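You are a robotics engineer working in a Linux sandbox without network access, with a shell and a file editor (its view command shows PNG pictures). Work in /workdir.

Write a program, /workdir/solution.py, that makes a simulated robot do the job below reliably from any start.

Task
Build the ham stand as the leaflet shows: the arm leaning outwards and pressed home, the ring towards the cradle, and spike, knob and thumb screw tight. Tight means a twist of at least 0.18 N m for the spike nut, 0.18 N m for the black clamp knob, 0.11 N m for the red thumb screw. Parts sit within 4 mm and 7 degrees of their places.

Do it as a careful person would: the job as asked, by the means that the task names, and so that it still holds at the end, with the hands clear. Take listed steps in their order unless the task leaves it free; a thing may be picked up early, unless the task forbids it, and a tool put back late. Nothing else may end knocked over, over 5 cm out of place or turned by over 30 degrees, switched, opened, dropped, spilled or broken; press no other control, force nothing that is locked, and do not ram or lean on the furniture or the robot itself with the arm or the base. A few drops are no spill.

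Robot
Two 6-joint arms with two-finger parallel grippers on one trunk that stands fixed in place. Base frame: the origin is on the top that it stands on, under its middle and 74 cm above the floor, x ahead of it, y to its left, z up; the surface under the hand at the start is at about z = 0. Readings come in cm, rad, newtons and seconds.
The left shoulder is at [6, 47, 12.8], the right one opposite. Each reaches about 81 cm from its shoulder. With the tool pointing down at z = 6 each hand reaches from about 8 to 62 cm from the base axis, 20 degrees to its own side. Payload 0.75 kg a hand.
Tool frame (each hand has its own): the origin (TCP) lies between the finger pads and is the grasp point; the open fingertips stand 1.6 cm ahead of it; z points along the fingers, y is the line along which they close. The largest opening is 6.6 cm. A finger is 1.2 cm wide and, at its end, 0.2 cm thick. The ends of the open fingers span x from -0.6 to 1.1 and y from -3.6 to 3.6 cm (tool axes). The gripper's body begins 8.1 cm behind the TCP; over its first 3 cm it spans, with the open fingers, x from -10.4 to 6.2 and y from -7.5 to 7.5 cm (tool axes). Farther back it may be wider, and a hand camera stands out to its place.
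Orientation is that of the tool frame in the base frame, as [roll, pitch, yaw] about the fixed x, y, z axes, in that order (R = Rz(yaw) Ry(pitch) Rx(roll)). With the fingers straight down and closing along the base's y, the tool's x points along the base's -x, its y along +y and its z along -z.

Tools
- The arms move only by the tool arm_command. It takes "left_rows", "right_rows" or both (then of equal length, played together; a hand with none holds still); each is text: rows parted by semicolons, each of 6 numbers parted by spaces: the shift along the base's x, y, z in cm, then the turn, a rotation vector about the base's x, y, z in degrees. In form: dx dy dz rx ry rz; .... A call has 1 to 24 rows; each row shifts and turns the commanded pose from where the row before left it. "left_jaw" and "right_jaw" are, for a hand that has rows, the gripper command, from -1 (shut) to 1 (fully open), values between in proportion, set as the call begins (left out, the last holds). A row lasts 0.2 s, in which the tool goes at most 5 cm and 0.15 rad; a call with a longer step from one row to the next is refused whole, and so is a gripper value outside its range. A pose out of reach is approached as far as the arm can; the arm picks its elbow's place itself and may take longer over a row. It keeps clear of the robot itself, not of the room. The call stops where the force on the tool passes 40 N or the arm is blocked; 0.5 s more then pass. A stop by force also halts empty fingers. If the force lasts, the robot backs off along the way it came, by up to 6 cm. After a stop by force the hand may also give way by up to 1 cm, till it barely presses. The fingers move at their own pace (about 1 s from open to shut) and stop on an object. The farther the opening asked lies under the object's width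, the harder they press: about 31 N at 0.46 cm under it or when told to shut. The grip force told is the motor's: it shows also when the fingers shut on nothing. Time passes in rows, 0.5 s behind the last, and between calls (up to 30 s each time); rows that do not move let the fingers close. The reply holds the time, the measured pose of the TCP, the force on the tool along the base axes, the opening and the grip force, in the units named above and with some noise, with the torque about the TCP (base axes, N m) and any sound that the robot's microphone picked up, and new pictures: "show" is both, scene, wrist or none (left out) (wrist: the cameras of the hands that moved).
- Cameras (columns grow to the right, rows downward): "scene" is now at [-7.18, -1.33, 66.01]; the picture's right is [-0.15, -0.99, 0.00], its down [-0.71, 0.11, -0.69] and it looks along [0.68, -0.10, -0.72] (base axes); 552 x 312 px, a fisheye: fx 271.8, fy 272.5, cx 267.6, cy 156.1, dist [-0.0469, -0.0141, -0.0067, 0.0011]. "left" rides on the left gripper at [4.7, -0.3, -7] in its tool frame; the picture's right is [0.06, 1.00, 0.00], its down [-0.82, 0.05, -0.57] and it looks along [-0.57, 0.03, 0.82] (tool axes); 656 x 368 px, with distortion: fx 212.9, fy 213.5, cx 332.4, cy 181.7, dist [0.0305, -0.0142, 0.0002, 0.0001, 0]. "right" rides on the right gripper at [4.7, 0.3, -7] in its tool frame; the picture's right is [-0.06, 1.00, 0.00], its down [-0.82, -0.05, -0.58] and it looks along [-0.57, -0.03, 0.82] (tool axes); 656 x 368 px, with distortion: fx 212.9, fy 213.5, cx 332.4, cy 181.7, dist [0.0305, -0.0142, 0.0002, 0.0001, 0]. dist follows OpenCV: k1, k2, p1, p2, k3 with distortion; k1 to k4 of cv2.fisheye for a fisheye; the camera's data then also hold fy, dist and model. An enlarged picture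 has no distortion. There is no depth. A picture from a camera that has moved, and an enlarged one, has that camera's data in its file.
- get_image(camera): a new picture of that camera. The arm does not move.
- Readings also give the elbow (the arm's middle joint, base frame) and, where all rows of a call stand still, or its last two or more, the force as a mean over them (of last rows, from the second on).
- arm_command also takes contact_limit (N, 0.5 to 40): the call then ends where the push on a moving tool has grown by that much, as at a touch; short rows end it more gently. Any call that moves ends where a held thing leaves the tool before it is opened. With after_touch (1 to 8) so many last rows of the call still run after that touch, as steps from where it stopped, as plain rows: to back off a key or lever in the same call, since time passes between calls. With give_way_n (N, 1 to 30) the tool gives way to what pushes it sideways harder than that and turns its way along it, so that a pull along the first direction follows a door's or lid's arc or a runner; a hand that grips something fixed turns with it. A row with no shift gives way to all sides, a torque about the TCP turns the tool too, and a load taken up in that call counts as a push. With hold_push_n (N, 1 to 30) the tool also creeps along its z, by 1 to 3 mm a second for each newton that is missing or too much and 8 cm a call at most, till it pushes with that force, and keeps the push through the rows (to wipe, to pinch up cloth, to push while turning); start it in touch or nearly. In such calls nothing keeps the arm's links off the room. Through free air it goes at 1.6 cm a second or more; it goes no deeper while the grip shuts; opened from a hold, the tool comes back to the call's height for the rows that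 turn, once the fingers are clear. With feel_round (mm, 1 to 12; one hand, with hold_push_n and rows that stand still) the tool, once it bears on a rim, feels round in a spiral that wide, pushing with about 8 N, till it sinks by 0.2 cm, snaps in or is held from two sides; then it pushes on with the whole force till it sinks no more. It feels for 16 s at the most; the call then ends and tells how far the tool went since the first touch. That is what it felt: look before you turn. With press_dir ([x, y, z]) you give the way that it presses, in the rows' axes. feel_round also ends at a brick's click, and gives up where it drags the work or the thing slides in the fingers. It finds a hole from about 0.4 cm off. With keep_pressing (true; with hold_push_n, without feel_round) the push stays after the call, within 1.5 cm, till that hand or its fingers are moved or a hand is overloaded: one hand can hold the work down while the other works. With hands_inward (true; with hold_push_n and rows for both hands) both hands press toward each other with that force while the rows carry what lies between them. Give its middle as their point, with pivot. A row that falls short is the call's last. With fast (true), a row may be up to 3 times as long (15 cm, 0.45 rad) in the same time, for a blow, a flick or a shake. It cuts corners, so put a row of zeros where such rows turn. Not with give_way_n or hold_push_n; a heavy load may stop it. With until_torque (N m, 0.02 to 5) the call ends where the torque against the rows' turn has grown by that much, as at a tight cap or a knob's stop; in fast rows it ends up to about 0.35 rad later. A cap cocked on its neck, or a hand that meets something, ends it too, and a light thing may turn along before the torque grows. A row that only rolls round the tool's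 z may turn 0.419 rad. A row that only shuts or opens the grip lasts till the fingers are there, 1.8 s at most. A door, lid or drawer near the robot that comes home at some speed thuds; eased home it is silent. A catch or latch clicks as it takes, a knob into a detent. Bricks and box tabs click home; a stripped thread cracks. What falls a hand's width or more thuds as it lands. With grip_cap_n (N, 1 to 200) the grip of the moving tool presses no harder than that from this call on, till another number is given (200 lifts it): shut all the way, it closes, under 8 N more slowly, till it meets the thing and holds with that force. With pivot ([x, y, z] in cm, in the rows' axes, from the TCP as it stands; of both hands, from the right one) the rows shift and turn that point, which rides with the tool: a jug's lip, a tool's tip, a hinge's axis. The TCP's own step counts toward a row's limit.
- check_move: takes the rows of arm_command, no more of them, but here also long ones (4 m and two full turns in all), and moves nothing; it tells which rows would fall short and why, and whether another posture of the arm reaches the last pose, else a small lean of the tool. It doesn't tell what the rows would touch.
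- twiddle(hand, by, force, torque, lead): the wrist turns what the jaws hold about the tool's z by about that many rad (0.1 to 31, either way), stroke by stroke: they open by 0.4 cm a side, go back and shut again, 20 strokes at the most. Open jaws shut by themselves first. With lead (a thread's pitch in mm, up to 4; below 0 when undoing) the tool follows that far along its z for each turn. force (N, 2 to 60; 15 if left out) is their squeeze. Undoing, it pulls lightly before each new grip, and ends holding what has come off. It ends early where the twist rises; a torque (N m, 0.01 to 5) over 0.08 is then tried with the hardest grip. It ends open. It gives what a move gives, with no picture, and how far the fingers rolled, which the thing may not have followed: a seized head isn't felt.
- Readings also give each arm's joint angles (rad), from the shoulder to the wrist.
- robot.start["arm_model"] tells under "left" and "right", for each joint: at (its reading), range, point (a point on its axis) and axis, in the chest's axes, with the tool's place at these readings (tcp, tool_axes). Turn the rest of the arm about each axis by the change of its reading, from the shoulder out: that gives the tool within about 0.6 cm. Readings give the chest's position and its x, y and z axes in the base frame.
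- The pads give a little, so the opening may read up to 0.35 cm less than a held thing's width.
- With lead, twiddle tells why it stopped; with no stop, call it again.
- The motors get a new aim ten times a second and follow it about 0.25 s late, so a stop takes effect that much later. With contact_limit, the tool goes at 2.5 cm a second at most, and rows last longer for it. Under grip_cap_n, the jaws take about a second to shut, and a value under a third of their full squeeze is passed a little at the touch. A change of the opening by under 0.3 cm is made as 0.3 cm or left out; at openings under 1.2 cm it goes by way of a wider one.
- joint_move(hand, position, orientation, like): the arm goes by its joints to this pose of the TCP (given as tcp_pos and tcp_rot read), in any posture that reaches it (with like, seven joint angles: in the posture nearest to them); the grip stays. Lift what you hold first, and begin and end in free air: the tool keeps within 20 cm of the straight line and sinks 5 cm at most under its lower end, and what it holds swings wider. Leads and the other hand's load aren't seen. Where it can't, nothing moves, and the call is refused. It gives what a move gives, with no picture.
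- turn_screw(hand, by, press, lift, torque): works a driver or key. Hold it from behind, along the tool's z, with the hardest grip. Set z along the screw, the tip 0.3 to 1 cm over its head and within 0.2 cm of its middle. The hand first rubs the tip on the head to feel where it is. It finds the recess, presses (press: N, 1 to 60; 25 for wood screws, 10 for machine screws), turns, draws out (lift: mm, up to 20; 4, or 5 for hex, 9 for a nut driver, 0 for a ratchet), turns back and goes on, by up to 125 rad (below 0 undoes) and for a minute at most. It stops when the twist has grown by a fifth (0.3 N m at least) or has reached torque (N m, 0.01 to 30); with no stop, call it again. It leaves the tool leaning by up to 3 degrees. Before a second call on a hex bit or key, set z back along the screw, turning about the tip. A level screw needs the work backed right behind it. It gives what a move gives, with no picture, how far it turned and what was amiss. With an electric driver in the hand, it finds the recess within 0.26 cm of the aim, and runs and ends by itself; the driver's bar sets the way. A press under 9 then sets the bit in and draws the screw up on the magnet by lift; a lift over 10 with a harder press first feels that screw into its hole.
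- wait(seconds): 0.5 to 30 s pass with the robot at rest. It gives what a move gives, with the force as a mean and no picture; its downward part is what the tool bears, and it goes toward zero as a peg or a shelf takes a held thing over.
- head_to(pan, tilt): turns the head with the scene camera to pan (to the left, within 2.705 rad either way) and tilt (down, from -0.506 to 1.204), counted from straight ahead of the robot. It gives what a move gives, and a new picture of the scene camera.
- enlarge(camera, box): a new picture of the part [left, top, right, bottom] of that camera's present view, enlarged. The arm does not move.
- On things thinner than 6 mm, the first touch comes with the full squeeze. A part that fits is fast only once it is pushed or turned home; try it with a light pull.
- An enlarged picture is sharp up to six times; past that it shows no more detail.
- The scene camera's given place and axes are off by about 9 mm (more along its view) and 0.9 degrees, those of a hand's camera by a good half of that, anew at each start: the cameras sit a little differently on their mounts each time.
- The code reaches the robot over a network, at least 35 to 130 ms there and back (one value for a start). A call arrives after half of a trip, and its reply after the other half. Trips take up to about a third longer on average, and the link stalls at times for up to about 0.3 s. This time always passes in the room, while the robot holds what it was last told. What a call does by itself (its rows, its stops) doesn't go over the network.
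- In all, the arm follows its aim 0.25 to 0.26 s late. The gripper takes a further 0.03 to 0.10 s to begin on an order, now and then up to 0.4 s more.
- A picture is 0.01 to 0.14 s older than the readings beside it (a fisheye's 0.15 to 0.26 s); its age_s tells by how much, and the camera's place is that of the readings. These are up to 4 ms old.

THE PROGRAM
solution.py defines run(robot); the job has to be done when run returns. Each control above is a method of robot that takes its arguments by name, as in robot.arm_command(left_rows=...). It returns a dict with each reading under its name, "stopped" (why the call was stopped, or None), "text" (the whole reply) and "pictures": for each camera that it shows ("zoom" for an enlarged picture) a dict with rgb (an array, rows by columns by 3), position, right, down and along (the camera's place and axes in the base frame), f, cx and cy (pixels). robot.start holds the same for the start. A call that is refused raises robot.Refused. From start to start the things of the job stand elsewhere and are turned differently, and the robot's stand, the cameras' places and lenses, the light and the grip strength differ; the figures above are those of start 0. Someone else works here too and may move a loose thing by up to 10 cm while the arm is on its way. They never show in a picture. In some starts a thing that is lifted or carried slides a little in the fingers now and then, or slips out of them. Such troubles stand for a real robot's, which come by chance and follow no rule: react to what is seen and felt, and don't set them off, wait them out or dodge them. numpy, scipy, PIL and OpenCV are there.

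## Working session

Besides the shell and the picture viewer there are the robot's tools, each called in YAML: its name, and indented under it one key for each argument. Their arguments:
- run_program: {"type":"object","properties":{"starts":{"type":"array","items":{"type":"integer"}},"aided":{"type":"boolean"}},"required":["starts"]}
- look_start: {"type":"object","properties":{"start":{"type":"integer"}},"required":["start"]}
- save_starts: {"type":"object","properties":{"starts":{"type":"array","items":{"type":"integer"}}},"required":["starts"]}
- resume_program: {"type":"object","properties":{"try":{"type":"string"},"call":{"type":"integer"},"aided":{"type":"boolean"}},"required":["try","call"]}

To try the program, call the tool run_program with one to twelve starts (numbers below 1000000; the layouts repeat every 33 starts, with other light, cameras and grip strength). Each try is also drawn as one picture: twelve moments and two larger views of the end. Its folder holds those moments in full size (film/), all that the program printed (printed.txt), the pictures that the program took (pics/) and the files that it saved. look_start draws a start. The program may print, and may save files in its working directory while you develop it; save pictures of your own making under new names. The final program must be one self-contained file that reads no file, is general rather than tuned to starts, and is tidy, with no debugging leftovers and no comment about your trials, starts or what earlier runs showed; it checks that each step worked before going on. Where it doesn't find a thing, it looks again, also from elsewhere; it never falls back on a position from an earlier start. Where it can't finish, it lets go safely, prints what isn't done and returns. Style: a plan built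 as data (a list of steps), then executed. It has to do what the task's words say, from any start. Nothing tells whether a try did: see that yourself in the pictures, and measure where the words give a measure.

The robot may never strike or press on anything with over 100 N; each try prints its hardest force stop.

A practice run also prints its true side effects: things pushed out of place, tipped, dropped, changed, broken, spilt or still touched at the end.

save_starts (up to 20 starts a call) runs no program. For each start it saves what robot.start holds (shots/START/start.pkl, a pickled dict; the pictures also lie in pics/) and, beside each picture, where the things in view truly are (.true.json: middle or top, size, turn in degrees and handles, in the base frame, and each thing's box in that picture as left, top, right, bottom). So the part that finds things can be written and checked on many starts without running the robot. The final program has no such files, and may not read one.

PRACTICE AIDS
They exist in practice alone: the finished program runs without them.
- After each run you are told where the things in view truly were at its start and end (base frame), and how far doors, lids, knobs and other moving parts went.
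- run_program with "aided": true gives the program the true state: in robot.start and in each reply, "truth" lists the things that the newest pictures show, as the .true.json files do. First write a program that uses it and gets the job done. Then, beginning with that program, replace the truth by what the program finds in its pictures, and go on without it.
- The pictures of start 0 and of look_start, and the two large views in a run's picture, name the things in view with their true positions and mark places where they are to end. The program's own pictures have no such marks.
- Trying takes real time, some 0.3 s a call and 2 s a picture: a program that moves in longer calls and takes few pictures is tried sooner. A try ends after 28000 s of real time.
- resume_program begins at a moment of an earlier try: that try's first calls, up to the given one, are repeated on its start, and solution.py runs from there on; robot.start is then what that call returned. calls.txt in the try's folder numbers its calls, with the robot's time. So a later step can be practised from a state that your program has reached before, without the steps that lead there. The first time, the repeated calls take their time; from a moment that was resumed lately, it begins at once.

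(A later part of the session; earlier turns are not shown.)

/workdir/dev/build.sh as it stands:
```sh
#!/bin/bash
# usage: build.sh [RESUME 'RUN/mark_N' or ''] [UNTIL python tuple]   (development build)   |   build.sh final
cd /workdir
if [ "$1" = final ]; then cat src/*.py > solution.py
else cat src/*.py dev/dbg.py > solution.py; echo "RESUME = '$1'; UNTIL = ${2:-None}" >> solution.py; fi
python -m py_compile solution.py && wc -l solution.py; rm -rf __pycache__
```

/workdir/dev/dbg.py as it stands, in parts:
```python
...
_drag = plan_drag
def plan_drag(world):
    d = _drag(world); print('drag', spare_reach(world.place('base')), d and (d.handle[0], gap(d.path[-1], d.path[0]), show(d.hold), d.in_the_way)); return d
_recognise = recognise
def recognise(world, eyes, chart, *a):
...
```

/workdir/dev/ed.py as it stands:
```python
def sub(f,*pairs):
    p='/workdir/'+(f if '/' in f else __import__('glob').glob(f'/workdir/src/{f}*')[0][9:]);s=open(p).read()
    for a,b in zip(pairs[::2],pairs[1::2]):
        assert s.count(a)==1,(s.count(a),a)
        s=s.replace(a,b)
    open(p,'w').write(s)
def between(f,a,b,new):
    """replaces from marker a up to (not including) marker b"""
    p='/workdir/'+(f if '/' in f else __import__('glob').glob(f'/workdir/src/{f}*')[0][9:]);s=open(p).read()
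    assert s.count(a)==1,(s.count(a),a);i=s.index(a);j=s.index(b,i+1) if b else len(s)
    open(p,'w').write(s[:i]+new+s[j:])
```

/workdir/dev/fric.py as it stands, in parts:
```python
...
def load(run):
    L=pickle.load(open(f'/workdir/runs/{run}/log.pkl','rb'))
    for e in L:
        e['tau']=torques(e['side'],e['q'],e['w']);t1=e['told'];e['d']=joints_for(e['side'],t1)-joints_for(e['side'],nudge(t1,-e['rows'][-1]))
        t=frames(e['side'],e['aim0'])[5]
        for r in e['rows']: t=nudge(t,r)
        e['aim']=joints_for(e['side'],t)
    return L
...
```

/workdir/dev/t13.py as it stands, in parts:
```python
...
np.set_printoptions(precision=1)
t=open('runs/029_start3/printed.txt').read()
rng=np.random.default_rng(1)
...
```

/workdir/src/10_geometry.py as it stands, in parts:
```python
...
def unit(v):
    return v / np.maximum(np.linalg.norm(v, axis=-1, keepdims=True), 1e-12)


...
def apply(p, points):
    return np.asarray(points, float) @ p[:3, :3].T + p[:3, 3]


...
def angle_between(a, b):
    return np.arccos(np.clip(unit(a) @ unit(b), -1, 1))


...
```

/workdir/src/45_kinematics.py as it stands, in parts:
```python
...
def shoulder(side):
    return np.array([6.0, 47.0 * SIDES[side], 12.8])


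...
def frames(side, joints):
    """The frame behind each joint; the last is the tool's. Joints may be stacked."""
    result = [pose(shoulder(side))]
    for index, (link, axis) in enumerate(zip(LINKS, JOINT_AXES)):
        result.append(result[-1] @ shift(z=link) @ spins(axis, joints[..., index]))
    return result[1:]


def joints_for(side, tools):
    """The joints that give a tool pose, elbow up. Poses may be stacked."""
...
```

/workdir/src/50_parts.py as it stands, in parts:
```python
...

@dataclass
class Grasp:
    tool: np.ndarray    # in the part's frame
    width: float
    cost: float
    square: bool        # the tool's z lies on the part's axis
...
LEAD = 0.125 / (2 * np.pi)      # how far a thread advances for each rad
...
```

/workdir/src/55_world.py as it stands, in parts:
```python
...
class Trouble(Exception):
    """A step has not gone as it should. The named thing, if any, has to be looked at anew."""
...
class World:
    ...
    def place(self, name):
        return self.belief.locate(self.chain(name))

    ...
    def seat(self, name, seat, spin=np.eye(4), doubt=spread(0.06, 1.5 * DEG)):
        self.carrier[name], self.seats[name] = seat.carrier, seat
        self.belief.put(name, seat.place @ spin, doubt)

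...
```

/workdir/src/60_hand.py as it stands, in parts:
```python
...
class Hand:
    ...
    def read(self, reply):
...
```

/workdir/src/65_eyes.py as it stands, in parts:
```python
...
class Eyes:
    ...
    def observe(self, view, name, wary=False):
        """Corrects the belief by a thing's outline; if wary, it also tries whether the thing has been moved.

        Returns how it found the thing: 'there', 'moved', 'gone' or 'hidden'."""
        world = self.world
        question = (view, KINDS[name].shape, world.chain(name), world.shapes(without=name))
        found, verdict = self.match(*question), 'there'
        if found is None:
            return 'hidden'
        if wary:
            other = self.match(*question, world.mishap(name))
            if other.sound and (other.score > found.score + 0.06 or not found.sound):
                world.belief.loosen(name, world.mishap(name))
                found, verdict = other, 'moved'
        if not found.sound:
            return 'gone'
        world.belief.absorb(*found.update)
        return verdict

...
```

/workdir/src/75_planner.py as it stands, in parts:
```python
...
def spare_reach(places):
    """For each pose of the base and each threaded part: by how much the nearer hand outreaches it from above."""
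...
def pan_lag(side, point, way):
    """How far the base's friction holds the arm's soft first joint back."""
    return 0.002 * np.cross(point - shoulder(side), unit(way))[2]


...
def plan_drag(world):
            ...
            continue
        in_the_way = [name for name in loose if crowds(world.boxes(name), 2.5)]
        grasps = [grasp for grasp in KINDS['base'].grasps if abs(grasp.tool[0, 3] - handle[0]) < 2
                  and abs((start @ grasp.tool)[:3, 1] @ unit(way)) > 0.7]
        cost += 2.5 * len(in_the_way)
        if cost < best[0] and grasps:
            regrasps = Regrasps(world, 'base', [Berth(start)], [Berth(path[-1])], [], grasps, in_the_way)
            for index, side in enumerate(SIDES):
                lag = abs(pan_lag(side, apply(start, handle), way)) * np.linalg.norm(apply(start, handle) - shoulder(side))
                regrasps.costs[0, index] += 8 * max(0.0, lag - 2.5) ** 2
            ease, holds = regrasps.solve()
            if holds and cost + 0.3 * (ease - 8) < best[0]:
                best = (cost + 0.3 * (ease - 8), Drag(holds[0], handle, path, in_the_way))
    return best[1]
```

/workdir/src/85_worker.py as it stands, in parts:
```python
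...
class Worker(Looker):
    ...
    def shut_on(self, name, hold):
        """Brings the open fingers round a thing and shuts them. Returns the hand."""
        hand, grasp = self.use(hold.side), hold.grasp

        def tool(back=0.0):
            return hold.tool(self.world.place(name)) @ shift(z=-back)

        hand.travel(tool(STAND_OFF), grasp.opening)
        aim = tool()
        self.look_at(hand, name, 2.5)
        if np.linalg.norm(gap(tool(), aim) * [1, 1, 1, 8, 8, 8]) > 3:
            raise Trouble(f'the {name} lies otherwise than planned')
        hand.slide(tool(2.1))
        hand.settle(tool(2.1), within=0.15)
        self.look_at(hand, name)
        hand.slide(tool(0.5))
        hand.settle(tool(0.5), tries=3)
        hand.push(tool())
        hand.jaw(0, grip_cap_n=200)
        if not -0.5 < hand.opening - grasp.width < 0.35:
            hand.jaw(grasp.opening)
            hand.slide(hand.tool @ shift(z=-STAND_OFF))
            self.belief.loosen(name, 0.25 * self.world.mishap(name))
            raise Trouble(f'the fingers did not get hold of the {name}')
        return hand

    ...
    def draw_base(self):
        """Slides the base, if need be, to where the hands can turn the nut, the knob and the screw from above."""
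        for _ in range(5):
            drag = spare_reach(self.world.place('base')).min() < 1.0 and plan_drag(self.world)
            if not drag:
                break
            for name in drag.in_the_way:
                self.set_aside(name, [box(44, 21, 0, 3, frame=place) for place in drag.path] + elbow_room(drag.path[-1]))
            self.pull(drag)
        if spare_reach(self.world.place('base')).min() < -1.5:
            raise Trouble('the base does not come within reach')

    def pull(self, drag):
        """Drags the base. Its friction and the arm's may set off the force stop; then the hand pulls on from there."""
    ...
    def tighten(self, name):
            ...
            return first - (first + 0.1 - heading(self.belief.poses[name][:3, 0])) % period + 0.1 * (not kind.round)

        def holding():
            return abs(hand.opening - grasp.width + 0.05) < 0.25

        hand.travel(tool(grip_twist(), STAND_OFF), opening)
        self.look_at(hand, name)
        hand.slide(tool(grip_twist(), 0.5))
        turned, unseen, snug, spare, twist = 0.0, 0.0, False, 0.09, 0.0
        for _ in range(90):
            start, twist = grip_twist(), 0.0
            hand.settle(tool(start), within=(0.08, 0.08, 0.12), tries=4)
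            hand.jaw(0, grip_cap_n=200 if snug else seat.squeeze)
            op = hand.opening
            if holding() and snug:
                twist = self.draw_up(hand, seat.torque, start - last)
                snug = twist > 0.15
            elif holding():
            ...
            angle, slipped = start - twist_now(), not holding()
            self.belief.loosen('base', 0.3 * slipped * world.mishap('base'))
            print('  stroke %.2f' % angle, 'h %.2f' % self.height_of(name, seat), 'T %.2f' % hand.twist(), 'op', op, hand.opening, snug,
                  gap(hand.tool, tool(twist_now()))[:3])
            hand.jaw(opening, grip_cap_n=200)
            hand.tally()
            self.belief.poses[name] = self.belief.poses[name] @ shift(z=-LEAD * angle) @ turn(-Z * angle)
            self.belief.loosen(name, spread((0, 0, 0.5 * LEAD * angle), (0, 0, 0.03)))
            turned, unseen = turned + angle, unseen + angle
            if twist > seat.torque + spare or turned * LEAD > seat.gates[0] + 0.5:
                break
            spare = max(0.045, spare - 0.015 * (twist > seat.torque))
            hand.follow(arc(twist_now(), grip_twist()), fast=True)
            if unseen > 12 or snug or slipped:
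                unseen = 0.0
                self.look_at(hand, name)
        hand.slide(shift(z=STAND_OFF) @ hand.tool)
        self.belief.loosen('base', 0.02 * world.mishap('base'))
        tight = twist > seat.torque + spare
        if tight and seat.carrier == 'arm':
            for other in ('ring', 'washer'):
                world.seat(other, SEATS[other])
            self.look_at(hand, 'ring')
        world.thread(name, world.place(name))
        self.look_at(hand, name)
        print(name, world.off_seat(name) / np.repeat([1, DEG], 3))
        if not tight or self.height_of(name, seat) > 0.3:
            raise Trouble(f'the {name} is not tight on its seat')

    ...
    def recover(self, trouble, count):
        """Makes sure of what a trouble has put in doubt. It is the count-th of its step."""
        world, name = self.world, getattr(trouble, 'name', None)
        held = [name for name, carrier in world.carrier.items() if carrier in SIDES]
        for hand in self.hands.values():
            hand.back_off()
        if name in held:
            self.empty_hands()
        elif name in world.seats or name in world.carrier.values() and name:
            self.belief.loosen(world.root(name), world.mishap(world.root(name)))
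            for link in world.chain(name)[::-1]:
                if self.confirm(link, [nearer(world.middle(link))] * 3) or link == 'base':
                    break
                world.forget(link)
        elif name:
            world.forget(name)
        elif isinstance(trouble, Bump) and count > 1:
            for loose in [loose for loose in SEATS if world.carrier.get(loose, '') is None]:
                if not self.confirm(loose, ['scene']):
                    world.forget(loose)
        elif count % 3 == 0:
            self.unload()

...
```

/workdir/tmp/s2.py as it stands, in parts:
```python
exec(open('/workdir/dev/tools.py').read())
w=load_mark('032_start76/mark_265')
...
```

```bash
cd /workdir && cat > tmp/s3.py <<'EOF'
exec(open('/workdir/dev/tools.py').read())
np.set_printoptions(precision=2)
import re
for f in sorted(glob.glob('runs/03[012]*/log.pkl')+glob.glob('runs/02[89]*/log.pkl')):
    L=pickle.load(open(f,'rb'));t=open(f.replace('log.pkl','printed.txt')).read()
    m=re.search(r'mark (\d+): begin (make_room|fit)',t)
    if not m: continue
    on=False
    for e in L:
        if e['n']>int(m[1]): break
        if 'grip_cap_n' in e['o']: on=True;continue
        if e['opening'] or e['held']: on=False
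        if on and len(e['rows'])>2:
            s=e['side'];t0=frames(s,e['q0'])[5][:3,3];d=e['told'][:3,3]-t0;c=e['rows'].sum(0)[:3]
            r=unit((shoulder(s)-t0)*[1,1,0])
            print(f[5:18],e['n'],s[0],'q',e['q0'][1:3],'radial %.2f'%(unit(c)@r),'went %.1f of %.1f'%(np.linalg.norm(d),np.linalg.norm(c)),'F %.0f'%np.linalg.norm(e['w'][:3]),e['op'],(e['stopped'] or '')[:18])
EOF
python3 tmp/s3.py
```

```text
031_start45/l 109 l q [0.82 1.06] radial 0.71 went 5.9 of 8.5 F 28 3.6 
031_start45/l 110 l q [0.64 1.38] radial 0.88 went 5.5 of 5.4 F 25 3.6 
031_start50/l 66 l q [1.09 0.65] radial 0.80 went 7.7 of 9.4 F 31 3.63 
031_start50/l 67 l q [0.85 1.1 ] radial 0.92 went 11.4 of 11.5 F 26 3.7 
031_start50/l 68 l q [0.6  1.54] radial 0.88 went 3.7 of 3.8 F 27 3.73 
031_start53/l 64 l q [0.38 1.76] radial -0.67 went 0.3 of 5.3 F 11 1.01 stopped in row 10 
031_start53/l 87 r q [0.55 1.52] radial 0.69 went 2.8 of 5.0 F 28 4.21 
031_start54/l 86 r q [0.79 1.12] radial 0.93 went 7.4 of 7.4 F 26 3.58 
031_start55/l 61 l q [0.46 1.63] radial 0.77 went 7.2 of 9.5 F 26 1.03 
031_start55/l 62 l q [0.27 1.9 ] radial 0.81 went 8.8 of 8.6 F 30 1.03 
031_start59/l 68 l q [0.87 0.99] radial -0.38 went 1.3 of 5.7 F 40 4.22 
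031_start60/l 61 r q [1.04 0.68] radial 0.91 went 0.2 of 8.2 F 22 4.18 stopped in row 7 (
031_start60/l 81 r q [1.07 0.62] radial 0.91 went 0.2 of 8.3 F 23 4.18 stopped in row 7 (
031_start60/l 100 r q [1.05 0.64] radial 0.90 went 0.2 of 8.3 F 23 4.18 stopped in row 7 (
031_start60/l 119 r q [0.42 1.7 ] radial 0.81 went 9.3 of 11.1 F 28 1.02 
031_start60/l 120 r q [0.19 2.01] radial 0.81 went 5.5 of 5.4 F 25 1.02 
031_start64/l 98 r q [0.76 1.17] radial 0.81 went 8.2 of 9.3 F 29 3.63 
031_start64/l 99 r q [0.56 1.52] radial 0.87 went 5.4 of 5.5 F 27 3.66 
032_start83/l 63 l q [1.09 0.67] radial 0.81 went 8.1 of 9.5 F 30 3.61 
032_start83/l 64 l q [0.85 1.13] radial 0.92 went 11.1 of 11.4 F 25 3.67 
032_start83/l 65 l q [0.61 1.55] radial 0.88 went 3.2 of 3.3 F 27 3.7 
032_start86/l 58 l q [0.38 1.75] radial -0.66 went 0.4 of 5.4 F 14 1.03 stopped in row 10 
032_start86/l 76 l q [0.39 1.75] radial -0.67 went 0.3 of 5.4 F 12 1.04 stopped in row 10 
032_start86/l 100 r q [0.53 1.53] radial 0.69 went 2.9 of 4.9 F 29 4.24 
032_start87/l 107 r q [0.79 1.13] radial 0.94 went 7.2 of 7.4 F 27 3.59 
032_start88/l 82 l q [1.19 0.48] radial 0.99 went 0.2 of 9.4 F 26 4.19 stopped in row 5 (
032_start88/l 99 l q [1.19 0.46] radial 0.96 went 0.2 of 9.4 F 27 4.19 stopped in row 6 (
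032_start88/l 123 l q [1.17 0.51] radial 0.99 went 0.2 of 9.5 F 23 4.19 stopped in row 4 (
032_start88/l 143 l q [1.15 0.54] radial 0.99 went 0.3 of 9.5 F 25 4.19 stopped in row 4 (
032_start88/l 165 l q [1.16 0.49] radial 0.99 went 0.1 of 9.4 F 22 4.19 stopped in row 4 (
032_start88/l 188 l q [1.03 0.7 ] radial 0.79 went 0.9 of 10.0 F 21 3.6 stopped in row 11 
032_start88/l 189 l q [0.97 0.81] radial 0.81 went 1.2 of 9.9 F 21 3.6 stopped in row 12 
032_start88/l 190 l q [0.94 0.88] radial 0.81 went 7.9 of 9.6 F 28 3.6 
032_start88/l 191 l q [0.71 1.29] radial 0.90 went 8.5 of 8.4 F 26 3.6 
032_start97/l 107 r q [0.75 1.17] radial 0.87 went 9.9 of 10.3 F 32 3.63 
032_start97/l 108 r q [0.5  1.61] radial 0.90 went 1.8 of 1.9 F 31 3.63 
032_start9900 83 r q [0.76 1.17] radial 0.93 went 7.2 of 7.4 F 28 3.59 
```

```bash
cd /workdir && python3 - <<'EOF'
exec(open('dev/ed.py').read())
sub('75', """@dataclass
class Drag:
    hold: Hold
    handle: np.ndarray
""", """def strain(side, tools, way):
    \"\"\"How hard it is to drag from these tool poses: sideways with a long lever, or inwards with a stretched elbow.\"\"\"
    point, elbows = tools[0, 0, :3, 3], np.clip(joints_for(side, tools)[..., 2], 0.2, 1.5)
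    lag = abs(pan_lag(side, point, way)) * np.linalg.norm(point - shoulder(side))
    inwards = abs(unit(point - shoulder(side)) @ unit(way))
    return 8 * max(0.0, lag - 2.5) ** 2 + 20 * np.maximum(inwards / np.sin(elbows) - 1.15, 0)


@dataclass
class Drag:
    hold: Hold
    handle: np.ndarray
    way: np.ndarray
""", """def plan_drag(world):
    \"\"\"The drag that brings the threads best within reach for the least upset, or None if none is worth it.\"\"\"
""", """def plan_drag(world, balked):
    \"\"\"The drag that brings the threads best within reach for the least upset, or None if none is worth it.

    It shuns the likes of the drags that have balked.\"\"\"
""", """                lag = abs(pan_lag(side, apply(start, handle), way)) * np.linalg.norm(apply(start, handle) - shoulder(side))
                regrasps.costs[0, index] += 8 * max(0.0, lag - 2.5) ** 2
""", """                alike = [drag.hold.side == side and drag.handle[0] == handle[0] and angle_between(drag.way, way) < 0.3
                         for drag in balked]
                regrasps.costs[0, index] += strain(side, start @ regrasps.tools, way) + 15 * sum(alike)
""", "Drag(holds[0], handle, path, in_the_way)", "Drag(holds[0], handle, way, path, in_the_way)")
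sub('85', """        for _ in range(5):
            drag = spare_reach(self.world.place('base')).min() < 1.0 and plan_drag(self.world)
""", """        balked = []
        for _ in range(6):
            drag = spare_reach(self.world.place('base')).min() < 1.0 and plan_drag(self.world, balked)
""", """            self.pull(drag)
""", """            self.pull(drag)
            if np.linalg.norm(apply(self.world.place('base'), drag.handle) - apply(drag.path[0], drag.handle)) < 1:
                balked.append(drag)
""", """        turned, unseen, snug, spare, twist = 0.0, 0.0, False, 0.09, 0.0
""", """        turned, unseen, slips, snug, spare, twist = 0.0, 0.0, 0, False, 0.09, 0.0
""", """            turned, unseen = turned + angle, unseen + angle
            if twist > seat.torque + spare or turned * LEAD > seat.gates[0] + 0.5:
""", """            turned, unseen, slips = turned + angle, unseen + angle, (slips + 1) * slipped
            if twist > seat.torque + spare or turned * LEAD > seat.gates[0] + 0.5 or slips > 3:
""", "raise Trouble(f'the {name} is not tight on its seat')", "raise Trouble(f'the {name} is not tight on its seat', name)")
sub('65', """        if not found.sound:
            return 'gone'
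""", """        if not found.sound:
            return 'unclear' if name in world.seats and found.support > 0.37 and found.surprise < 3 else 'gone'
""", "'there', 'moved', 'gone' or 'hidden'.", "'there', 'moved', 'gone' or 'unclear'.", "return 'hidden'", "return 'unclear'")
sub('dev/dbg.py', "def plan_drag(world):\n    d = _drag(world)", "def plan_drag(world, b):\n    d = _drag(world, b)")
EOF
grep -n "hidden'" src/*; cat dev/plantest.py
```

```text
exec(open('/workdir/dev/tools.py').read())
def world_of(s):
    w=World();T=truth(s);T.setdefault('leaflet',dict(centre=[66,-20,0],yaw=-90,tilt=0));h=T['holder']['centre']
    w.stand_at(box(85,135,-1,0,frame=shift(h[0]-7,h[1]+30.5)))
    for n,t in T.items():
        k=KINDS[n];up=Z if t['tilt']<45 else k.rests[0] if n=='screw' else Y
        w.lay(n,k.rest(up,np.array(t['centre'][:2])-(n=='leaflet')*np.array([2,0]),t['yaw']*DEG+(n=='leaflet')*np.pi/2),.3,2*DEG)
    return w
def show(h):
    t=h.berth.place@h.spin@h.grasp.tool
    return '%s(%s%.0f,%.0f t%.0f)'%(h.side[0],h.berth.seat.carrier[0]+' ' if h.berth.seat else '',*t[:2,3],np.degrees(np.arccos(np.clip(-t[2,2],-1,1))))
def draw_base(w,s):
    for k in range(4):
        sp=spare_reach(w.place('base'))
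        if sp.min()>1.0: print(s,'ok',sp.round(1),flush=True);return
        t0=time.time()
        d=plan_drag(w)
        if not d: print(s,sp.round(1),'NODRAG');return
        print(s,sp.round(1),'drag',d.handle[0],(apply(d.path[-1],d.handle)-apply(d.path[0],d.handle))[:2].round(),'%.0f'%(gap(d.path[-1],d.path[0])[5]/DEG),show(d.hold),d.in_the_way,'%.0fs'%(time.time()-t0),end=' ')
        for n in d.in_the_way:
            avoid=[box(44,21,0,3,frame=p) for p in d.path]+elbow_room(d.path[-1])
            H=plan_holds(w,n,table_berths(w,n,[w.place(n)[2,:3]],avoid),avoid);w.lay(n,H[-1].berth.place,.3,.03);print(n,len(H),end=' ')
        w.lay('base',d.path[-1],.3,.03)
def assemble(w,s):
    out=[];t0=time.time()
    for n in SEATS:
        if hemmed_in(w,n):
            avoid=elbow_room(w.place('base'))+w.boxes(n);H=plan_holds(w,n,table_berths(w,n,[w.place(n)[2,:3]],avoid),avoid);w.lay(n,H[-1].berth.place,.3,.03);out.append('HEMMED '+n+' %d'%hemmed_in(w,n))
    out.append('%.0fs'%(time.time()-t0))
    for n,seat in SEATS.items():
        try:
            H=plan_holds(w,n,[seat_berth(w,seat)]+[seat_berth(w,x,2) for x in INLETS.get(n,[])]);r='%s:%d'%(n[:2],len(H)//2) if not V else n+' '+' '.join(show(h) for h in H)+'\n'
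        except Trouble as e: r=n+':FAIL'
        out.append(r);w.seat(n,seat)
    print(s,*out,'%.0fs'%(time.time()-t0),flush=True)
if __name__=='__main__':
    V='v' in sys.argv[1]
    for s in map(int,sys.argv[2:]):
        w=world_of(s);draw_base(w,s)
        if 'a' in sys.argv[1]: assemble(w,s)
```

```bash
cd /workdir && sed -i 's/d=plan_drag(w)/d=plan_drag(w,[])/' dev/plantest.py && sed -i 's/\[nearer(world.middle(link))\] \* 3/[nearer(world.middle(link))] * 4/' src/85_worker.py && export OMP_NUM_THREADS=1 OPENBLAS_NUM_THREADS=1 && (timeout 560 python3 dev/plantest.py da $(seq 0 2 32) > tmp/pa.txt 2>&1 & timeout 560 python3 dev/plantest.py da $(seq 1 2 32) > tmp/pb.txt 2>&1; wait); cat tmp/pa.txt tmp/pb.txt | grep -i "drag\|fail\|error" | cut -c1-170; cat tmp/pa.txt tmp/pb.txt | grep -c "sc:"
```

```text
0 [11.5  7.8  0.6] drag 13.5 [-2. -4.] -3 r(31,-14 t0) ['arm'] 3s arm 2 0 ok [ 8.9 11.1  3.8]
12 [ 5.1 -1.2 -4.1] drag 13.5 [-2. 12.] 14 l(38,8 t0) ['spacer', 'nut'] 2s spacer 2 nut 2 12 ok [6.2 7.1 3.2]
14 [ 5.9 -0.8 -2.8] drag 13.5 [-4. -8.] -12 r(41,-12 t0) ['washer', 'knob'] 2s washer 2 knob 2 14 ok [5.1 6.2 3.1]
18 [ 8.8  5.3 -1.7] drag 13.5 [-10.  -2.] -13 r(36,-13 t0) [] 1s 18 ok [ 9.3 11.4  3.6]
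20 [17.5  6.8 -0.8] drag -11.0 [ 0. -4.] 0 l(26,16 t0) [] 2s 20 ok [14.7  9.4  1.9]
22 [10.  -5.9 -8.7] drag 13.5 [-4. 20.] 22 l(41,-3 t25) ['cradle'] 2s cradle 2 22 ok [12.4  3.8  3.4]
24 [17.5  6.8 -0.8] drag -11.0 [ 0. -4.] 0 l(26,16 t0) [] 2s 24 ok [14.7  9.4  1.9]
26 [14.2  0.2  1.9] drag 13.5 [ 2. -2.] 1 l(15,-4 t0) [] 2s 26 ok [13.9  2.7  2.8]
30 [11.  -3.9 -3.9] drag -11.0 [-12.  -4.] 4 r(21,-12 t0) ['ring'] 1s ring 2 30 ok [5.4 4.4 3.4]
32 [12.1  2.3 -4.7] drag 13.5 [-8. -6.] -10 r(36,-8 t0) ['ring', 'washer'] 3s ring 2 washer 2 32 ok [9.9 9.9 2.2]
3 [ 5.8 -0.7 -7.6] drag 13.5 [-2. 24.] -1 l(42,9 t0) ['dish'] 3s dish 2 3 ok [ 3.2 10.8  4.8]
9 [14.4  2.1 -5.1] drag 13.5 [-12.  -8.] -14 r(34,-6 t0) ['dish', 'ring'] 3s dish 2 ring 2 9 ok [11.3 12.3  4.3]
17 [ 7.4 -9.5 -9.5] drag 13.5 [-6. 22.] 30 l(44,-2 t45) [] 1s 17 ok [5.8 5.  2.5]
19 [ 7.7  5.4 -0.7] drag 13.5 [-2.  6.] 4 l(38,16 t0) [] 0s 19 ok [3.4 9.5 3.3]
21 [ 5.  -0.9 -1.9] drag 13.5 [-4. -6.] -9 r(41,-12 t0) [] 0s 21 ok [3.6 5.1 3.1]
23 [0.8 1.5 2.7] drag 13.5 [ 0. -6.] 8 r(14,-8 t0) [] 1s 23 ok [3.6 6.  6.5]
27 [ 8.4 -7.9 -8. ] drag 13.5 [-10. -10.] -7 r(40,-0 t35) [] 2s 27 ok [6.6 3.  2.5]
29 [17.5  6.8 -0.8] drag -11.0 [ 0. -4.] 0 l(26,16 t0) [] 2s 29 ok [14.7  9.4  1.9]
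31 [12.1  2.3 -4.7] drag 13.5 [-10.  -8.] -12 r(36,-8 t0) ['spacer', 'ring'] 3s spacer 2 ring 2 31 ok [ 8.8 12.   4.2]
33
```

```bash
cd /workdir && python3 - <<'EOF'
exec(open('dev/ed.py').read())
sub('75', '''    """How hard it is to drag from these tool poses: sideways with a long lever, or inwards with a stretched elbow."""''',
'''    """How hard it is to drag from these tool poses: across a long lever, outwards, or inwards with a stretched elbow."""''',
"""    inwards = abs(unit(point - shoulder(side)) @ unit(way))
    return 8 * max(0.0, lag - 2.5) ** 2 + 20 * np.maximum(inwards / np.sin(elbows) - 1.15, 0)
""", """    outwards = unit(point - shoulder(side)) @ unit(way)
    return (8 * max(0.0, lag - 2.5) ** 2 + 60 * max(0.0, outwards - 0.4)
            + 20 * np.maximum(abs(outwards) / np.sin(elbows) - 1.15, 0))
""")
EOF
python3 dev/plantest.py d 20 23 26; dev/build.sh; mkdir -p backups/034 && cp src/*.py backups/034/
```

```text
20 [17.5  6.8 -0.8] drag 13.5 [ 0. -4.] 0 r(26,-8 t0) [] 1s 20 ok [14.7  9.4  1.9]
23 [0.8 1.5 2.7] drag 13.5 [ 0. -6.] 8 r(14,-8 t0) [] 1s 23 ok [3.6 6.  6.5]
26 [14.2  0.2  1.9] drag 13.5 [ 2. -2.] 1 r(15,-4 t0) [] 2s 26 ok [13.9  2.7  2.8]
2573 solution.py
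```

run_program:
  starts: [101,102,104,107,108,110,112,117,118,122,123,129]

```text
start 101: the program ran to its end; ended at 2568 s after 1887 calls; force stops 0; side effects: none; picture: runs/034_start101/film.png
truly, at the start (base frame, cm): slate stand base middle [34.6, 4.8, 3.3], turned 98.0 degrees; steel drip dish middle [49.5, 33.5, 1.0], turned 19.0 degrees; black spacer middle [36.5, 34.1, 1.0], turned 158.0 degrees; steel ham cradle middle [35.0, 50.5, 2.1], turned 44.0 degrees; hoof ring middle [30.5, -41.7, 4.3], turned -94.0 degrees; thick brass washer middle [13.3, -7.3, 0.5], turned 95.0 degrees; spike nut middle [7.0, 17.7, 1.3], turned -78.0 degrees; wooden stand arm middle [8.1, -22.7, 1.7], turned 20.0 degrees; black clamp knob middle [15.1, 0.9, 1.4], turned -120.0 degrees; red thumb screw middle [25.3, -25.7, 0.9], turned 13.0 degrees; small parts holder middle [39.5, -25.0, 1.2], turned 180.0 degrees; leaflet middle [58.6, 3.5, 13.3], turned -94.0 degrees
truly, at the end (base frame, cm): slate stand base middle [34.6, 4.8, 3.3], turned 98.0 degrees; steel drip dish middle [36.1, -6.0, 3.3], turned -79.0 degrees; black spacer middle [36.1, -6.2, 3.7], turned 63.0 degrees; steel ham cradle middle [36.1, -6.1, 6.8], turned -83.0 degrees; hoof ring middle [32.7, 18.1, 21.1], turned 95.0 degrees; thick brass washer middle [32.5, 20.7, 18.1], turned 45.0 degrees; spike nut middle [36.1, -6.1, 7.5], turned -166.0 degrees; wooden stand arm middle [32.7, 19.3, 10.9], turned 97.0 degrees; black clamp knob middle [32.5, 20.6, 19.9], turned -86.0 degrees; red thumb screw middle [33.0, 15.2, 25.6], turned 161.0 degrees; small parts holder middle [39.5, -25.0, 1.2], turned 180.0 degrees
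                                                                                                                                                                                                                                                                                                                                                                                                                                                                                                                                                                                                                                                                                                                                                                                                                                                                                                                                                                                                                                                                                                                                                                                                                                                                                                                                                                                                                                                                                                                                                                                                                                                                                                                                                                                                                                                                                                                                                                                                                                                                                                                                                                                                                                                                                                                             
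calls 1887 real 3921 s | 417:arm is not where it should be | 600:ring does not stay where it is put | 786:ring does not stay where it is put | 995:ring is not where it should be | 1225:ring does not stay where it is put | 1405:ring does not stay where it is put

start 102: the program ran to its end; ended at 620 s after 290 calls; force stops 0; side effects: none; picture: runs/034_start102/film.png
truly, at the start (base frame, cm): slate stand base middle [43.6, -4.3, 3.3], turned 96.0 degrees; steel drip dish middle [46.5, 28.2, 1.0], turned 56.0 degrees; black spacer middle [19.2, 38.1, 1.0], turned 45.0 degrees; steel ham cradle middle [10.9, 13.2, 2.1], turned -113.0 degrees; hoof ring middle [21.1, -23.8, 4.3], turned -133.0 degrees; thick brass washer middle [27.3, -11.5, 0.5], turned 85.0 degrees; spike nut middle [22.4, 18.1, 1.3], turned -10.0 degrees; wooden stand arm middle [46.7, -45.4, 1.7], turned 106.0 degrees; black clamp knob middle [30.6, -4.0, 1.4], turned -171.0 degrees; red thumb screw middle [20.1, -47.2, 0.9], turned -78.0 degrees; small parts holder middle [44.5, -35.0, 1.2], turned 180.0 degrees; leaflet middle [66.5, -1.9, 13.3], turned -92.0 degrees
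truly, at the end (base frame, cm): slate stand base middle [37.8, 16.2, 3.3], turned 98.0 degrees; steel drip dish middle [39.2, 5.3, 3.3], turned 49.0 degrees; black spacer middle [39.2, 5.4, 3.7], turned -125.0 degrees; steel ham cradle middle [39.3, 5.3, 6.8], turned 97.0 degrees; hoof ring middle [21.1, -23.8, 4.3], turned -133.0 degrees; thick brass washer middle [27.3, -11.5, 0.5], turned 85.0 degrees; spike nut middle [22.4, 18.1, 1.3], turned -10.0 degrees; wooden stand arm middle [46.7, -45.4, 1.7], turned 106.0 degrees; black clamp knob middle [13.7, 23.9, 1.4], turned 149.0 degrees; red thumb screw middle [20.1, -47.2, 0.9], turned -78.0 degrees; small parts holder middle [44.5, -35.0, 1.2], turned 180.0 degrees
                                                                                                                                                                                                                                                                                                                                                                                                                                                                                                                                                                                                                                                                                                                                                                                                                                                                                                                                                                                                                                                                                                                                                                                                                                                                                                                                                                                                                                                                                                                                                                                                                                                                                                                                  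                                                                                                                                                                                                                                                                                                                                                                                          
calls 290 real 1194 s | GAVE UP at ('fit', 'nut') | 78:knob is not where it should be | 210:no hand can bring nut to its place | 213:no hand can bring nut to its place | 216:no hand can bring nut to its place | 232:no hand can bring nut to its place | 251:no hand can bring nut to its place | 266:no hand can bring nut to its place | 269:no hand can bring nut to its place | 272:no hand can bring nut to its place | 290:no hand can bring nut to its place

start 104: the program ran to its end; ended at 2385 s after 1917 calls; force stops 0; side effects: ham ring is still touched; picture: runs/034_start104/film.png
truly, at the start (base frame, cm): slate stand base middle [34.6, -11.1, 3.3], turned -85.0 degrees; steel drip dish middle [34.9, 25.9, 1.0], turned 165.0 degrees; black spacer middle [50.9, 19.9, 1.0], turned -59.0 degrees; steel ham cradle middle [15.5, -1.3, 2.1], turned 143.0 degrees; hoof ring middle [28.6, -57.8, 4.3], turned -41.0 degrees; thick brass washer middle [44.2, -54.4, 0.5], turned 1.0 degrees; spike nut middle [34.1, 39.1, 1.3], turned 115.0 degrees; wooden stand arm middle [16.2, -20.8, 1.7], turned 127.0 degrees; black clamp knob middle [21.5, -42.4, 1.4], turned -89.0 degrees; red thumb screw middle [38.6, -50.9, 0.9], turned -167.0 degrees; small parts holder middle [39.5, -40.0, 1.2], turned 180.0 degrees; leaflet middle [59.6, -13.3, 13.3], turned -95.0 degrees
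truly, at the end (base frame, cm): slate stand base middle [34.6, -11.1, 3.3], turned -85.0 degrees; steel drip dish middle [33.6, -0.1, 3.3], turned 140.0 degrees; black spacer middle [33.6, -0.1, 3.7], turned -84.0 degrees; steel ham cradle middle [33.5, -0.2, 6.8], turned 96.0 degrees; hoof ring middle [35.7, -22.8, 23.6], turned -84.0 degrees; thick brass washer middle [44.2, -54.4, 0.5], turned 1.0 degrees; spike nut middle [33.5, -0.2, 7.5], turned 91.0 degrees; wooden stand arm middle [36.0, -25.6, 10.9], turned -85.0 degrees; black clamp knob middle [21.5, -42.4, 1.4], turned -89.0 degrees; red thumb screw middle [38.6, -50.9, 0.9], turned -167.0 degrees; leaflet middle [59.6, -13.3, 13.3], turned -95.0 degrees; small parts holder middle [39.5, -40.0, 1.2], turned 180.0 degrees
                                                                                                                                                                                                                                                                                                                                                                                                                                                                                                                                                                                                                                                                                                                                                                                                                                                                                                                                                                                                                                                                                                                                                                                                                                                                                                                                                                                                                                                                                                                                                                                                                                                                  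                                                                                                                                                                                                                                                                                                                                                                                                                                                                                                    
calls 1917 real 3538 s | GAVE UP at ('fit', 'ring') | 491:ring does not stay where it is put | 685:ring does not stay where it is put | 815:ring is not where it should be | 1046:ring does not stay where it is put | 1188:arm is not where it should be | 1379:ring does not stay where it is put | 1574:ring does not stay where it is put | 1726:arm is not where it should be | 1917:ring does not stay where it is put

start 107: the program ran to its end; ended at 2846 s after 1999 calls; force stops 0; side effects: none; picture: runs/034_start107/film.png
truly, at the start (base frame, cm): slate stand base middle [26.0, 0.0, 3.3], turned -90.0 degrees; steel drip dish middle [32.9, 30.2, 1.0], turned -88.0 degrees; black spacer middle [31.7, 44.1, 1.0], turned 86.0 degrees; steel ham cradle middle [0.5, 19.5, 2.1], turned 37.0 degrees; hoof ring middle [22.2, -48.4, 4.3], turned -127.0 degrees; thick brass washer middle [12.1, -24.3, 0.5], turned 120.0 degrees; spike nut middle [46.6, 27.5, 1.3], turned -82.0 degrees; wooden stand arm middle [39.1, -10.6, 1.7], turned 164.0 degrees; black clamp knob middle [47.1, -32.0, 1.4], turned -60.0 degrees; red thumb screw middle [44.8, -23.8, 0.9], turned -158.0 degrees; small parts holder middle [34.5, -30.0, 1.2], turned 180.0 degrees; leaflet middle [56.1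, 2.2, 13.3], turned -90.0 degrees
truly, at the end (base frame, cm): slate stand base middle [26.0, 0.0, 3.3], turned -90.0 degrees; steel drip dish middle [26.0, 11.0, 3.3], turned -136.0 degrees; black spacer middle [26.0, 11.1, 3.7], turned 13.0 degrees; steel ham cradle middle [26.0, 11.0, 6.8], turned 90.0 degrees; hoof ring middle [25.9, -13.5, 21.1], turned -91.0 degrees; thick brass washer middle [25.9, -16.0, 18.1], turned 129.0 degrees; spike nut middle [26.0, 11.0, 7.5], turned 95.0 degrees; wooden stand arm middle [25.9, -14.6, 10.9], turned -90.0 degrees; black clamp knob middle [25.9, -16.0, 19.9], turned 52.0 degrees; red thumb screw middle [25.9, -10.5, 25.6], turned 170.0 degrees; small parts holder middle [34.5, -30.0, 1.2], turned 180.0 degrees
                                                                                                                                                                                                                                                                                                                                                                                                                                                                                                                                                                                                                                                                                                                                                                                                                                                                                                                                                                                                                                                                                                                                                                                                                                                                                                                                                                                                                                                                                                                                                                                                                                                                                        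                                                                                                                                                                                                                                                                                                                                                                                                   
calls 1999 real 4221 s | 362:ring is not where it should be | 541:ring is not where it should be | 770:ring does not stay where it is put | 953:ring does not stay where it is put | 1143:ring does not stay where it is put | 1241:ring is not where it should be | 1431:ring does not stay where it is put | 1457:ring is not where it should be | 1587:washer lies otherwise than planned | 1603:arm is not where it should be | 1612:arm is not where it should be | 1656:knob does not go onto arm

start 108: the program ran to its end; ended at 3534 s after 2217 calls; force stops 0; side effects: none; picture: runs/034_start108/film.png
truly, at the start (base frame, cm): slate stand base middle [34.1, 6.9, 3.3], turned -91.0 degrees; steel drip dish middle [16.0, 8.9, 1.0], turned -90.0 degrees; black spacer middle [10.7, 19.5, 1.0], turned -162.0 degrees; steel ham cradle middle [18.6, 33.9, 2.1], turned 96.0 degrees; hoof ring middle [15.7, -16.9, 4.3], turned 54.0 degrees; thick brass washer middle [56.7, -14.7, 0.5], turned 32.0 degrees; spike nut middle [31.7, 55.5, 1.3], turned 58.0 degrees; wooden stand arm middle [38.8, -38.1, 1.7], turned 123.0 degrees; black clamp knob middle [26.0, -35.9, 1.4], turned -24.0 degrees; red thumb screw middle [10.7, -28.9, 0.9], turned 136.0 degrees; small parts holder middle [39.5, -25.0, 1.2], turned 180.0 degrees; leaflet middle [56.3, 16.3, 13.3], turned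 -85.0 degrees
truly, at the end (base frame, cm): slate stand base middle [26.3, 0.2, 3.3], turned -108.0 degrees; steel drip dish middle [29.6, 10.6, 3.3], turned -60.0 degrees; black spacer middle [29.6, 10.6, 3.7], turned -132.0 degrees; steel ham cradle middle [29.7, 10.6, 6.8], turned 71.0 degrees; hoof ring middle [22.6, -11.1, 20.4], turned -108.0 degrees; spike nut middle [29.7, 10.6, 7.5], turned 170.0 degrees; wooden stand arm middle [21.7, -13.7, 10.9], turned -109.0 degrees; black clamp knob middle [26.0, -35.9, 1.4], turned -24.0 degrees; red thumb screw middle [10.7, -28.9, 0.9], turned 136.0 degrees; small parts holder middle [39.5, -25.0, 1.2], turned 180.0 degrees
                                                                                                                                                                                                                                                                                                                                                                                                                                                                                                                                                                                                                                                                                                                                                                                                                                                                                                                                                                                                                                                                                                                                                                                                                                                                                                                                                                                                                                                                                                                                                                                                                                                                                                                                                                             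                                                                                                                                                                                                                                                                                                                                                                           
calls 2217 real 4053 s | GAVE UP at ('fit', 'ring') | 564:ring does not stay where it is put | 762:ring does not stay where it is put | 974:ring does not stay where it is put | 1175:ring does not stay where it is put | 1395:ring does not stay where it is put | 1602:ring does not stay where it is put | 1806:ring does not stay where it is put | 2007:ring does not stay where it is put | 2217:ring does not stay where it is put

start 110: the program ran to its end; ended at 1728 s after 1061 calls; force stops 1, the hardest at 40 N; side effects: none; picture: runs/034_start110/film.png
truly, at the start (base frame, cm): slate stand base middle [36.0, -15.0, 3.3], turned -90.0 degrees; steel drip dish middle [44.0, 14.0, 1.0], turned -90.0 degrees; black spacer middle [16.0, -1.6, 1.0], turned -162.0 degrees; steel ham cradle middle [12.5, 15.8, 2.1], turned -100.0 degrees; hoof ring middle [18.3, -24.8, 4.3], turned 43.0 degrees; thick brass washer middle [16.9, -55.8, 0.5], turned -152.0 degrees; spike nut middle [34.7, 14.2, 1.3], turned 48.0 degrees; wooden stand arm middle [29.7, -44.3, 1.7], turned -130.0 degrees; black clamp knob middle [45.4, -58.2, 1.4], turned 150.0 degrees; red thumb screw middle [33.0, -56.0, 0.9], turned -98.0 degrees; small parts holder middle [44.5, -45.0, 1.2], turned -180.0 degrees
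truly, at the end (base frame, cm): slate stand base middle [36.0, -15.0, 3.3], turned -90.0 degrees; steel drip dish middle [36.0, -4.1, 3.3], turned -155.0 degrees; black spacer middle [36.0, -4.1, 3.7], turned -131.0 degrees; steel ham cradle middle [36.0, -4.0, 6.8], turned 90.0 degrees; hoof ring middle [39.5, -36.7, 6.1], turned 70.0 degrees; thick brass washer middle [16.9, -55.8, 0.5], turned -152.0 degrees; spike nut middle [36.0, -4.0, 7.5], turned 28.0 degrees; wooden stand arm middle [36.0, -29.6, 10.9], turned -90.0 degrees; black clamp knob middle [45.4, -58.2, 1.4], turned 150.0 degrees; red thumb screw middle [33.0, -56.0, 0.9], turned -98.0 degrees; small parts holder middle [44.5, -45.1, 1.2], turned 180.0 degrees; leaflet middle [64.4, -7.2, 13.3], turned -99.0 degrees
                                                                                                                                                                                                                                                                                                                                                                                                                                                                                                                                                                                                                                                                                                                                                                                                                                                                                                                                                                                                                                                                                                                                                                                                                                                                                                                                                                                                                                                                                                                                                                                                                                                                 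                                                                                                                                                                                                                                                                                                                                                                                                                                                         
calls 1061 real 2803 s | GAVE UP at ('fit', 'ring') | 116:washer is nowhere to be seen | 495:ring is not where it should be | 693:ring does not stay where it is put | 851:ring is not where it should be | 910:ring is not where it should be | 944:ring is not where it should be | 966:right hand was stopped: stopped in row 12 (right hand):  | 978:ring is not where it should be | 1054:no hand can bring ring to its place | 1061:ring is not where it should be

start 112: the program ran to its end; ended at 2294 s after 1708 calls; force stops 0; side effects: none; picture: runs/034_start112/film.png
truly, at the start (base frame, cm): slate stand base middle [31.0, -5.0, 3.3], turned -90.0 degrees; steel drip dish middle [41.4, 22.1, 1.0], turned 8.0 degrees; black spacer middle [32.2, 36.9, 1.0], turned 97.0 degrees; steel ham cradle middle [10.7, -5.8, 2.1], turned -15.0 degrees; hoof ring middle [12.1, -29.7, 4.3], turned 165.0 degrees; thick brass washer middle [43.6, -28.0, 0.5], turned -56.0 degrees; spike nut middle [20.8, 21.7, 1.3], turned -44.0 degrees; wooden stand arm middle [45.3, -11.7, 1.7], turned -23.0 degrees; black clamp knob middle [22.3, -30.7, 1.4], turned 21.0 degrees; red thumb screw middle [19.9, -50.3, 0.9], turned 102.0 degrees; small parts holder middle [39.5, -35.0, 1.2], turned 180.0 degrees; leaflet middle [60.5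, -7.3, 13.3], turned -93.0 degrees
truly, at the end (base frame, cm): slate stand base middle [31.0, -5.0, 3.3], turned -90.0 degrees; steel drip dish middle [31.0, 6.0, 3.3], turned -3.0 degrees; steel ham cradle middle [31.0, 6.0, 6.8], turned -91.0 degrees; hoof ring middle [26.9, -22.0, 20.4], turned 32.0 degrees; thick brass washer middle [43.6, -28.0, 0.5], turned -56.0 degrees; spike nut middle [31.0, 6.0, 7.5], turned 143.0 degrees; wooden stand arm middle [31.0, -19.6, 10.9], turned -90.0 degrees; black clamp knob middle [33.9, -63.4, 1.4], turned 99.0 degrees; red thumb screw middle [19.9, -50.3, 0.9], turned 102.0 degrees; small parts holder middle [39.5, -35.0, 1.2], turned 180.0 degrees; leaflet middle [60.5, -7.3, 13.3], turned -93.0 degrees
                                                                                                                                                                                                                                                                                                                                                                                                                                                                                                                                                                                                                                                                                                                                                                                                                                                                                                                                                                                                                                                                                                                                                                                                                                                                                                                                                                                                                                                                                                                                                                                                                                                                                                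                                                                                                                                                                                                                                                                                                                                                                                      
calls 1708 real 3494 s | GAVE UP at ('fit', 'ring') | 111:cradle is not where it should be | 129:cradle has slipped out of fingers | 136:cradle is not where it should be | 146:cradle lies otherwise than planned | 528:ring does not stay where it is put | 706:ring does not stay where it is put | 888:ring does not stay where it is put | 974:ring is not where it should be | 1162:ring is not where it should be | 1381:ring does not stay where it is put | 1552:ring does not stay where it is put

start 117: the program ran to its end; ended at 1965 s after 1342 calls; force stops 0; side effects: none; picture: runs/034_start117/film.png
truly, at the start (base frame, cm): slate stand base middle [36.0, 0.0, 3.3], turned -90.0 degrees; steel drip dish middle [56.6, 32.0, 1.0], turned 111.0 degrees; black spacer middle [7.1, 10.5, 1.0], turned 27.0 degrees; steel ham cradle middle [32.6, 45.8, 2.1], turned -125.0 degrees; hoof ring middle [27.4, -41.3, 4.3], turned -72.0 degrees; thick brass washer middle [59.9, -36.6, 0.5], turned -120.0 degrees; wooden stand arm middle [49.0, -14.9, 1.7], turned 19.0 degrees; black clamp knob middle [25.7, -27.4, 1.4], turned 174.0 degrees; red thumb screw middle [41.5, -38.7, 0.9], turned 156.0 degrees; small parts holder middle [44.5, -30.0, 1.2], turned 180.0 degrees; leaflet middle [66.8, 2.0, 13.3], turned -92.0 degrees
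truly, at the end (base frame, cm): slate stand base middle [32.1, -2.8, 3.3], turned -100.0 degrees; steel drip dish middle [34.0, 8.0, 3.3], turned 70.0 degrees; black spacer middle [34.0, 8.0, 3.7], turned -72.0 degrees; steel ham cradle middle [34.1, 8.0, 6.8], turned -100.0 degrees; hoof ring middle [33.5, -18.6, 20.5], turned -175.0 degrees; thick brass washer middle [59.9, -36.6, 0.5], turned -120.0 degrees; spike nut middle [34.0, 8.0, 7.5], turned 60.0 degrees; wooden stand arm middle [29.5, -17.2, 10.9], turned -100.0 degrees; black clamp knob middle [25.7, -27.4, 1.4], turned 174.0 degrees; red thumb screw middle [41.5, -38.7, 0.9], turned 156.0 degrees; small parts holder middle [44.5, -30.0, 1.2], turned 180.0 degrees; leaflet middle [66.8, 2.0, 13.3], turned -92.0 degrees
                                                                                                                                                                                                                                                                                                                                                                                                                                                                                                                                                                                                                                                                                                                                                                                                                                                                                                                                                                                                                                                                                                                                                                                                                                                                                                                                                                                                                                                                                                                                                                                                                                                                   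                                                                                                                                                                                                                                                                                                                                                                                                                                                                                                                     
calls 1342 real 3065 s | GAVE UP at ('fit', 'ring') | 542:ring does not stay where it is put | 732:ring does not stay where it is put | 785:ring is not where it should be | 876:arm is not where it should be | 914:ring does not go onto arm | 917:arm is not where it should be | 1123:ring does not stay where it is put | 1252:ring is not where it should be | 1342:ring lies otherwise than planned

start 118: the program ran to its end; ended at 1868 s after 968 calls; force stops 1, the hardest at 44 N; side effects: none; picture: runs/034_start118/film.png
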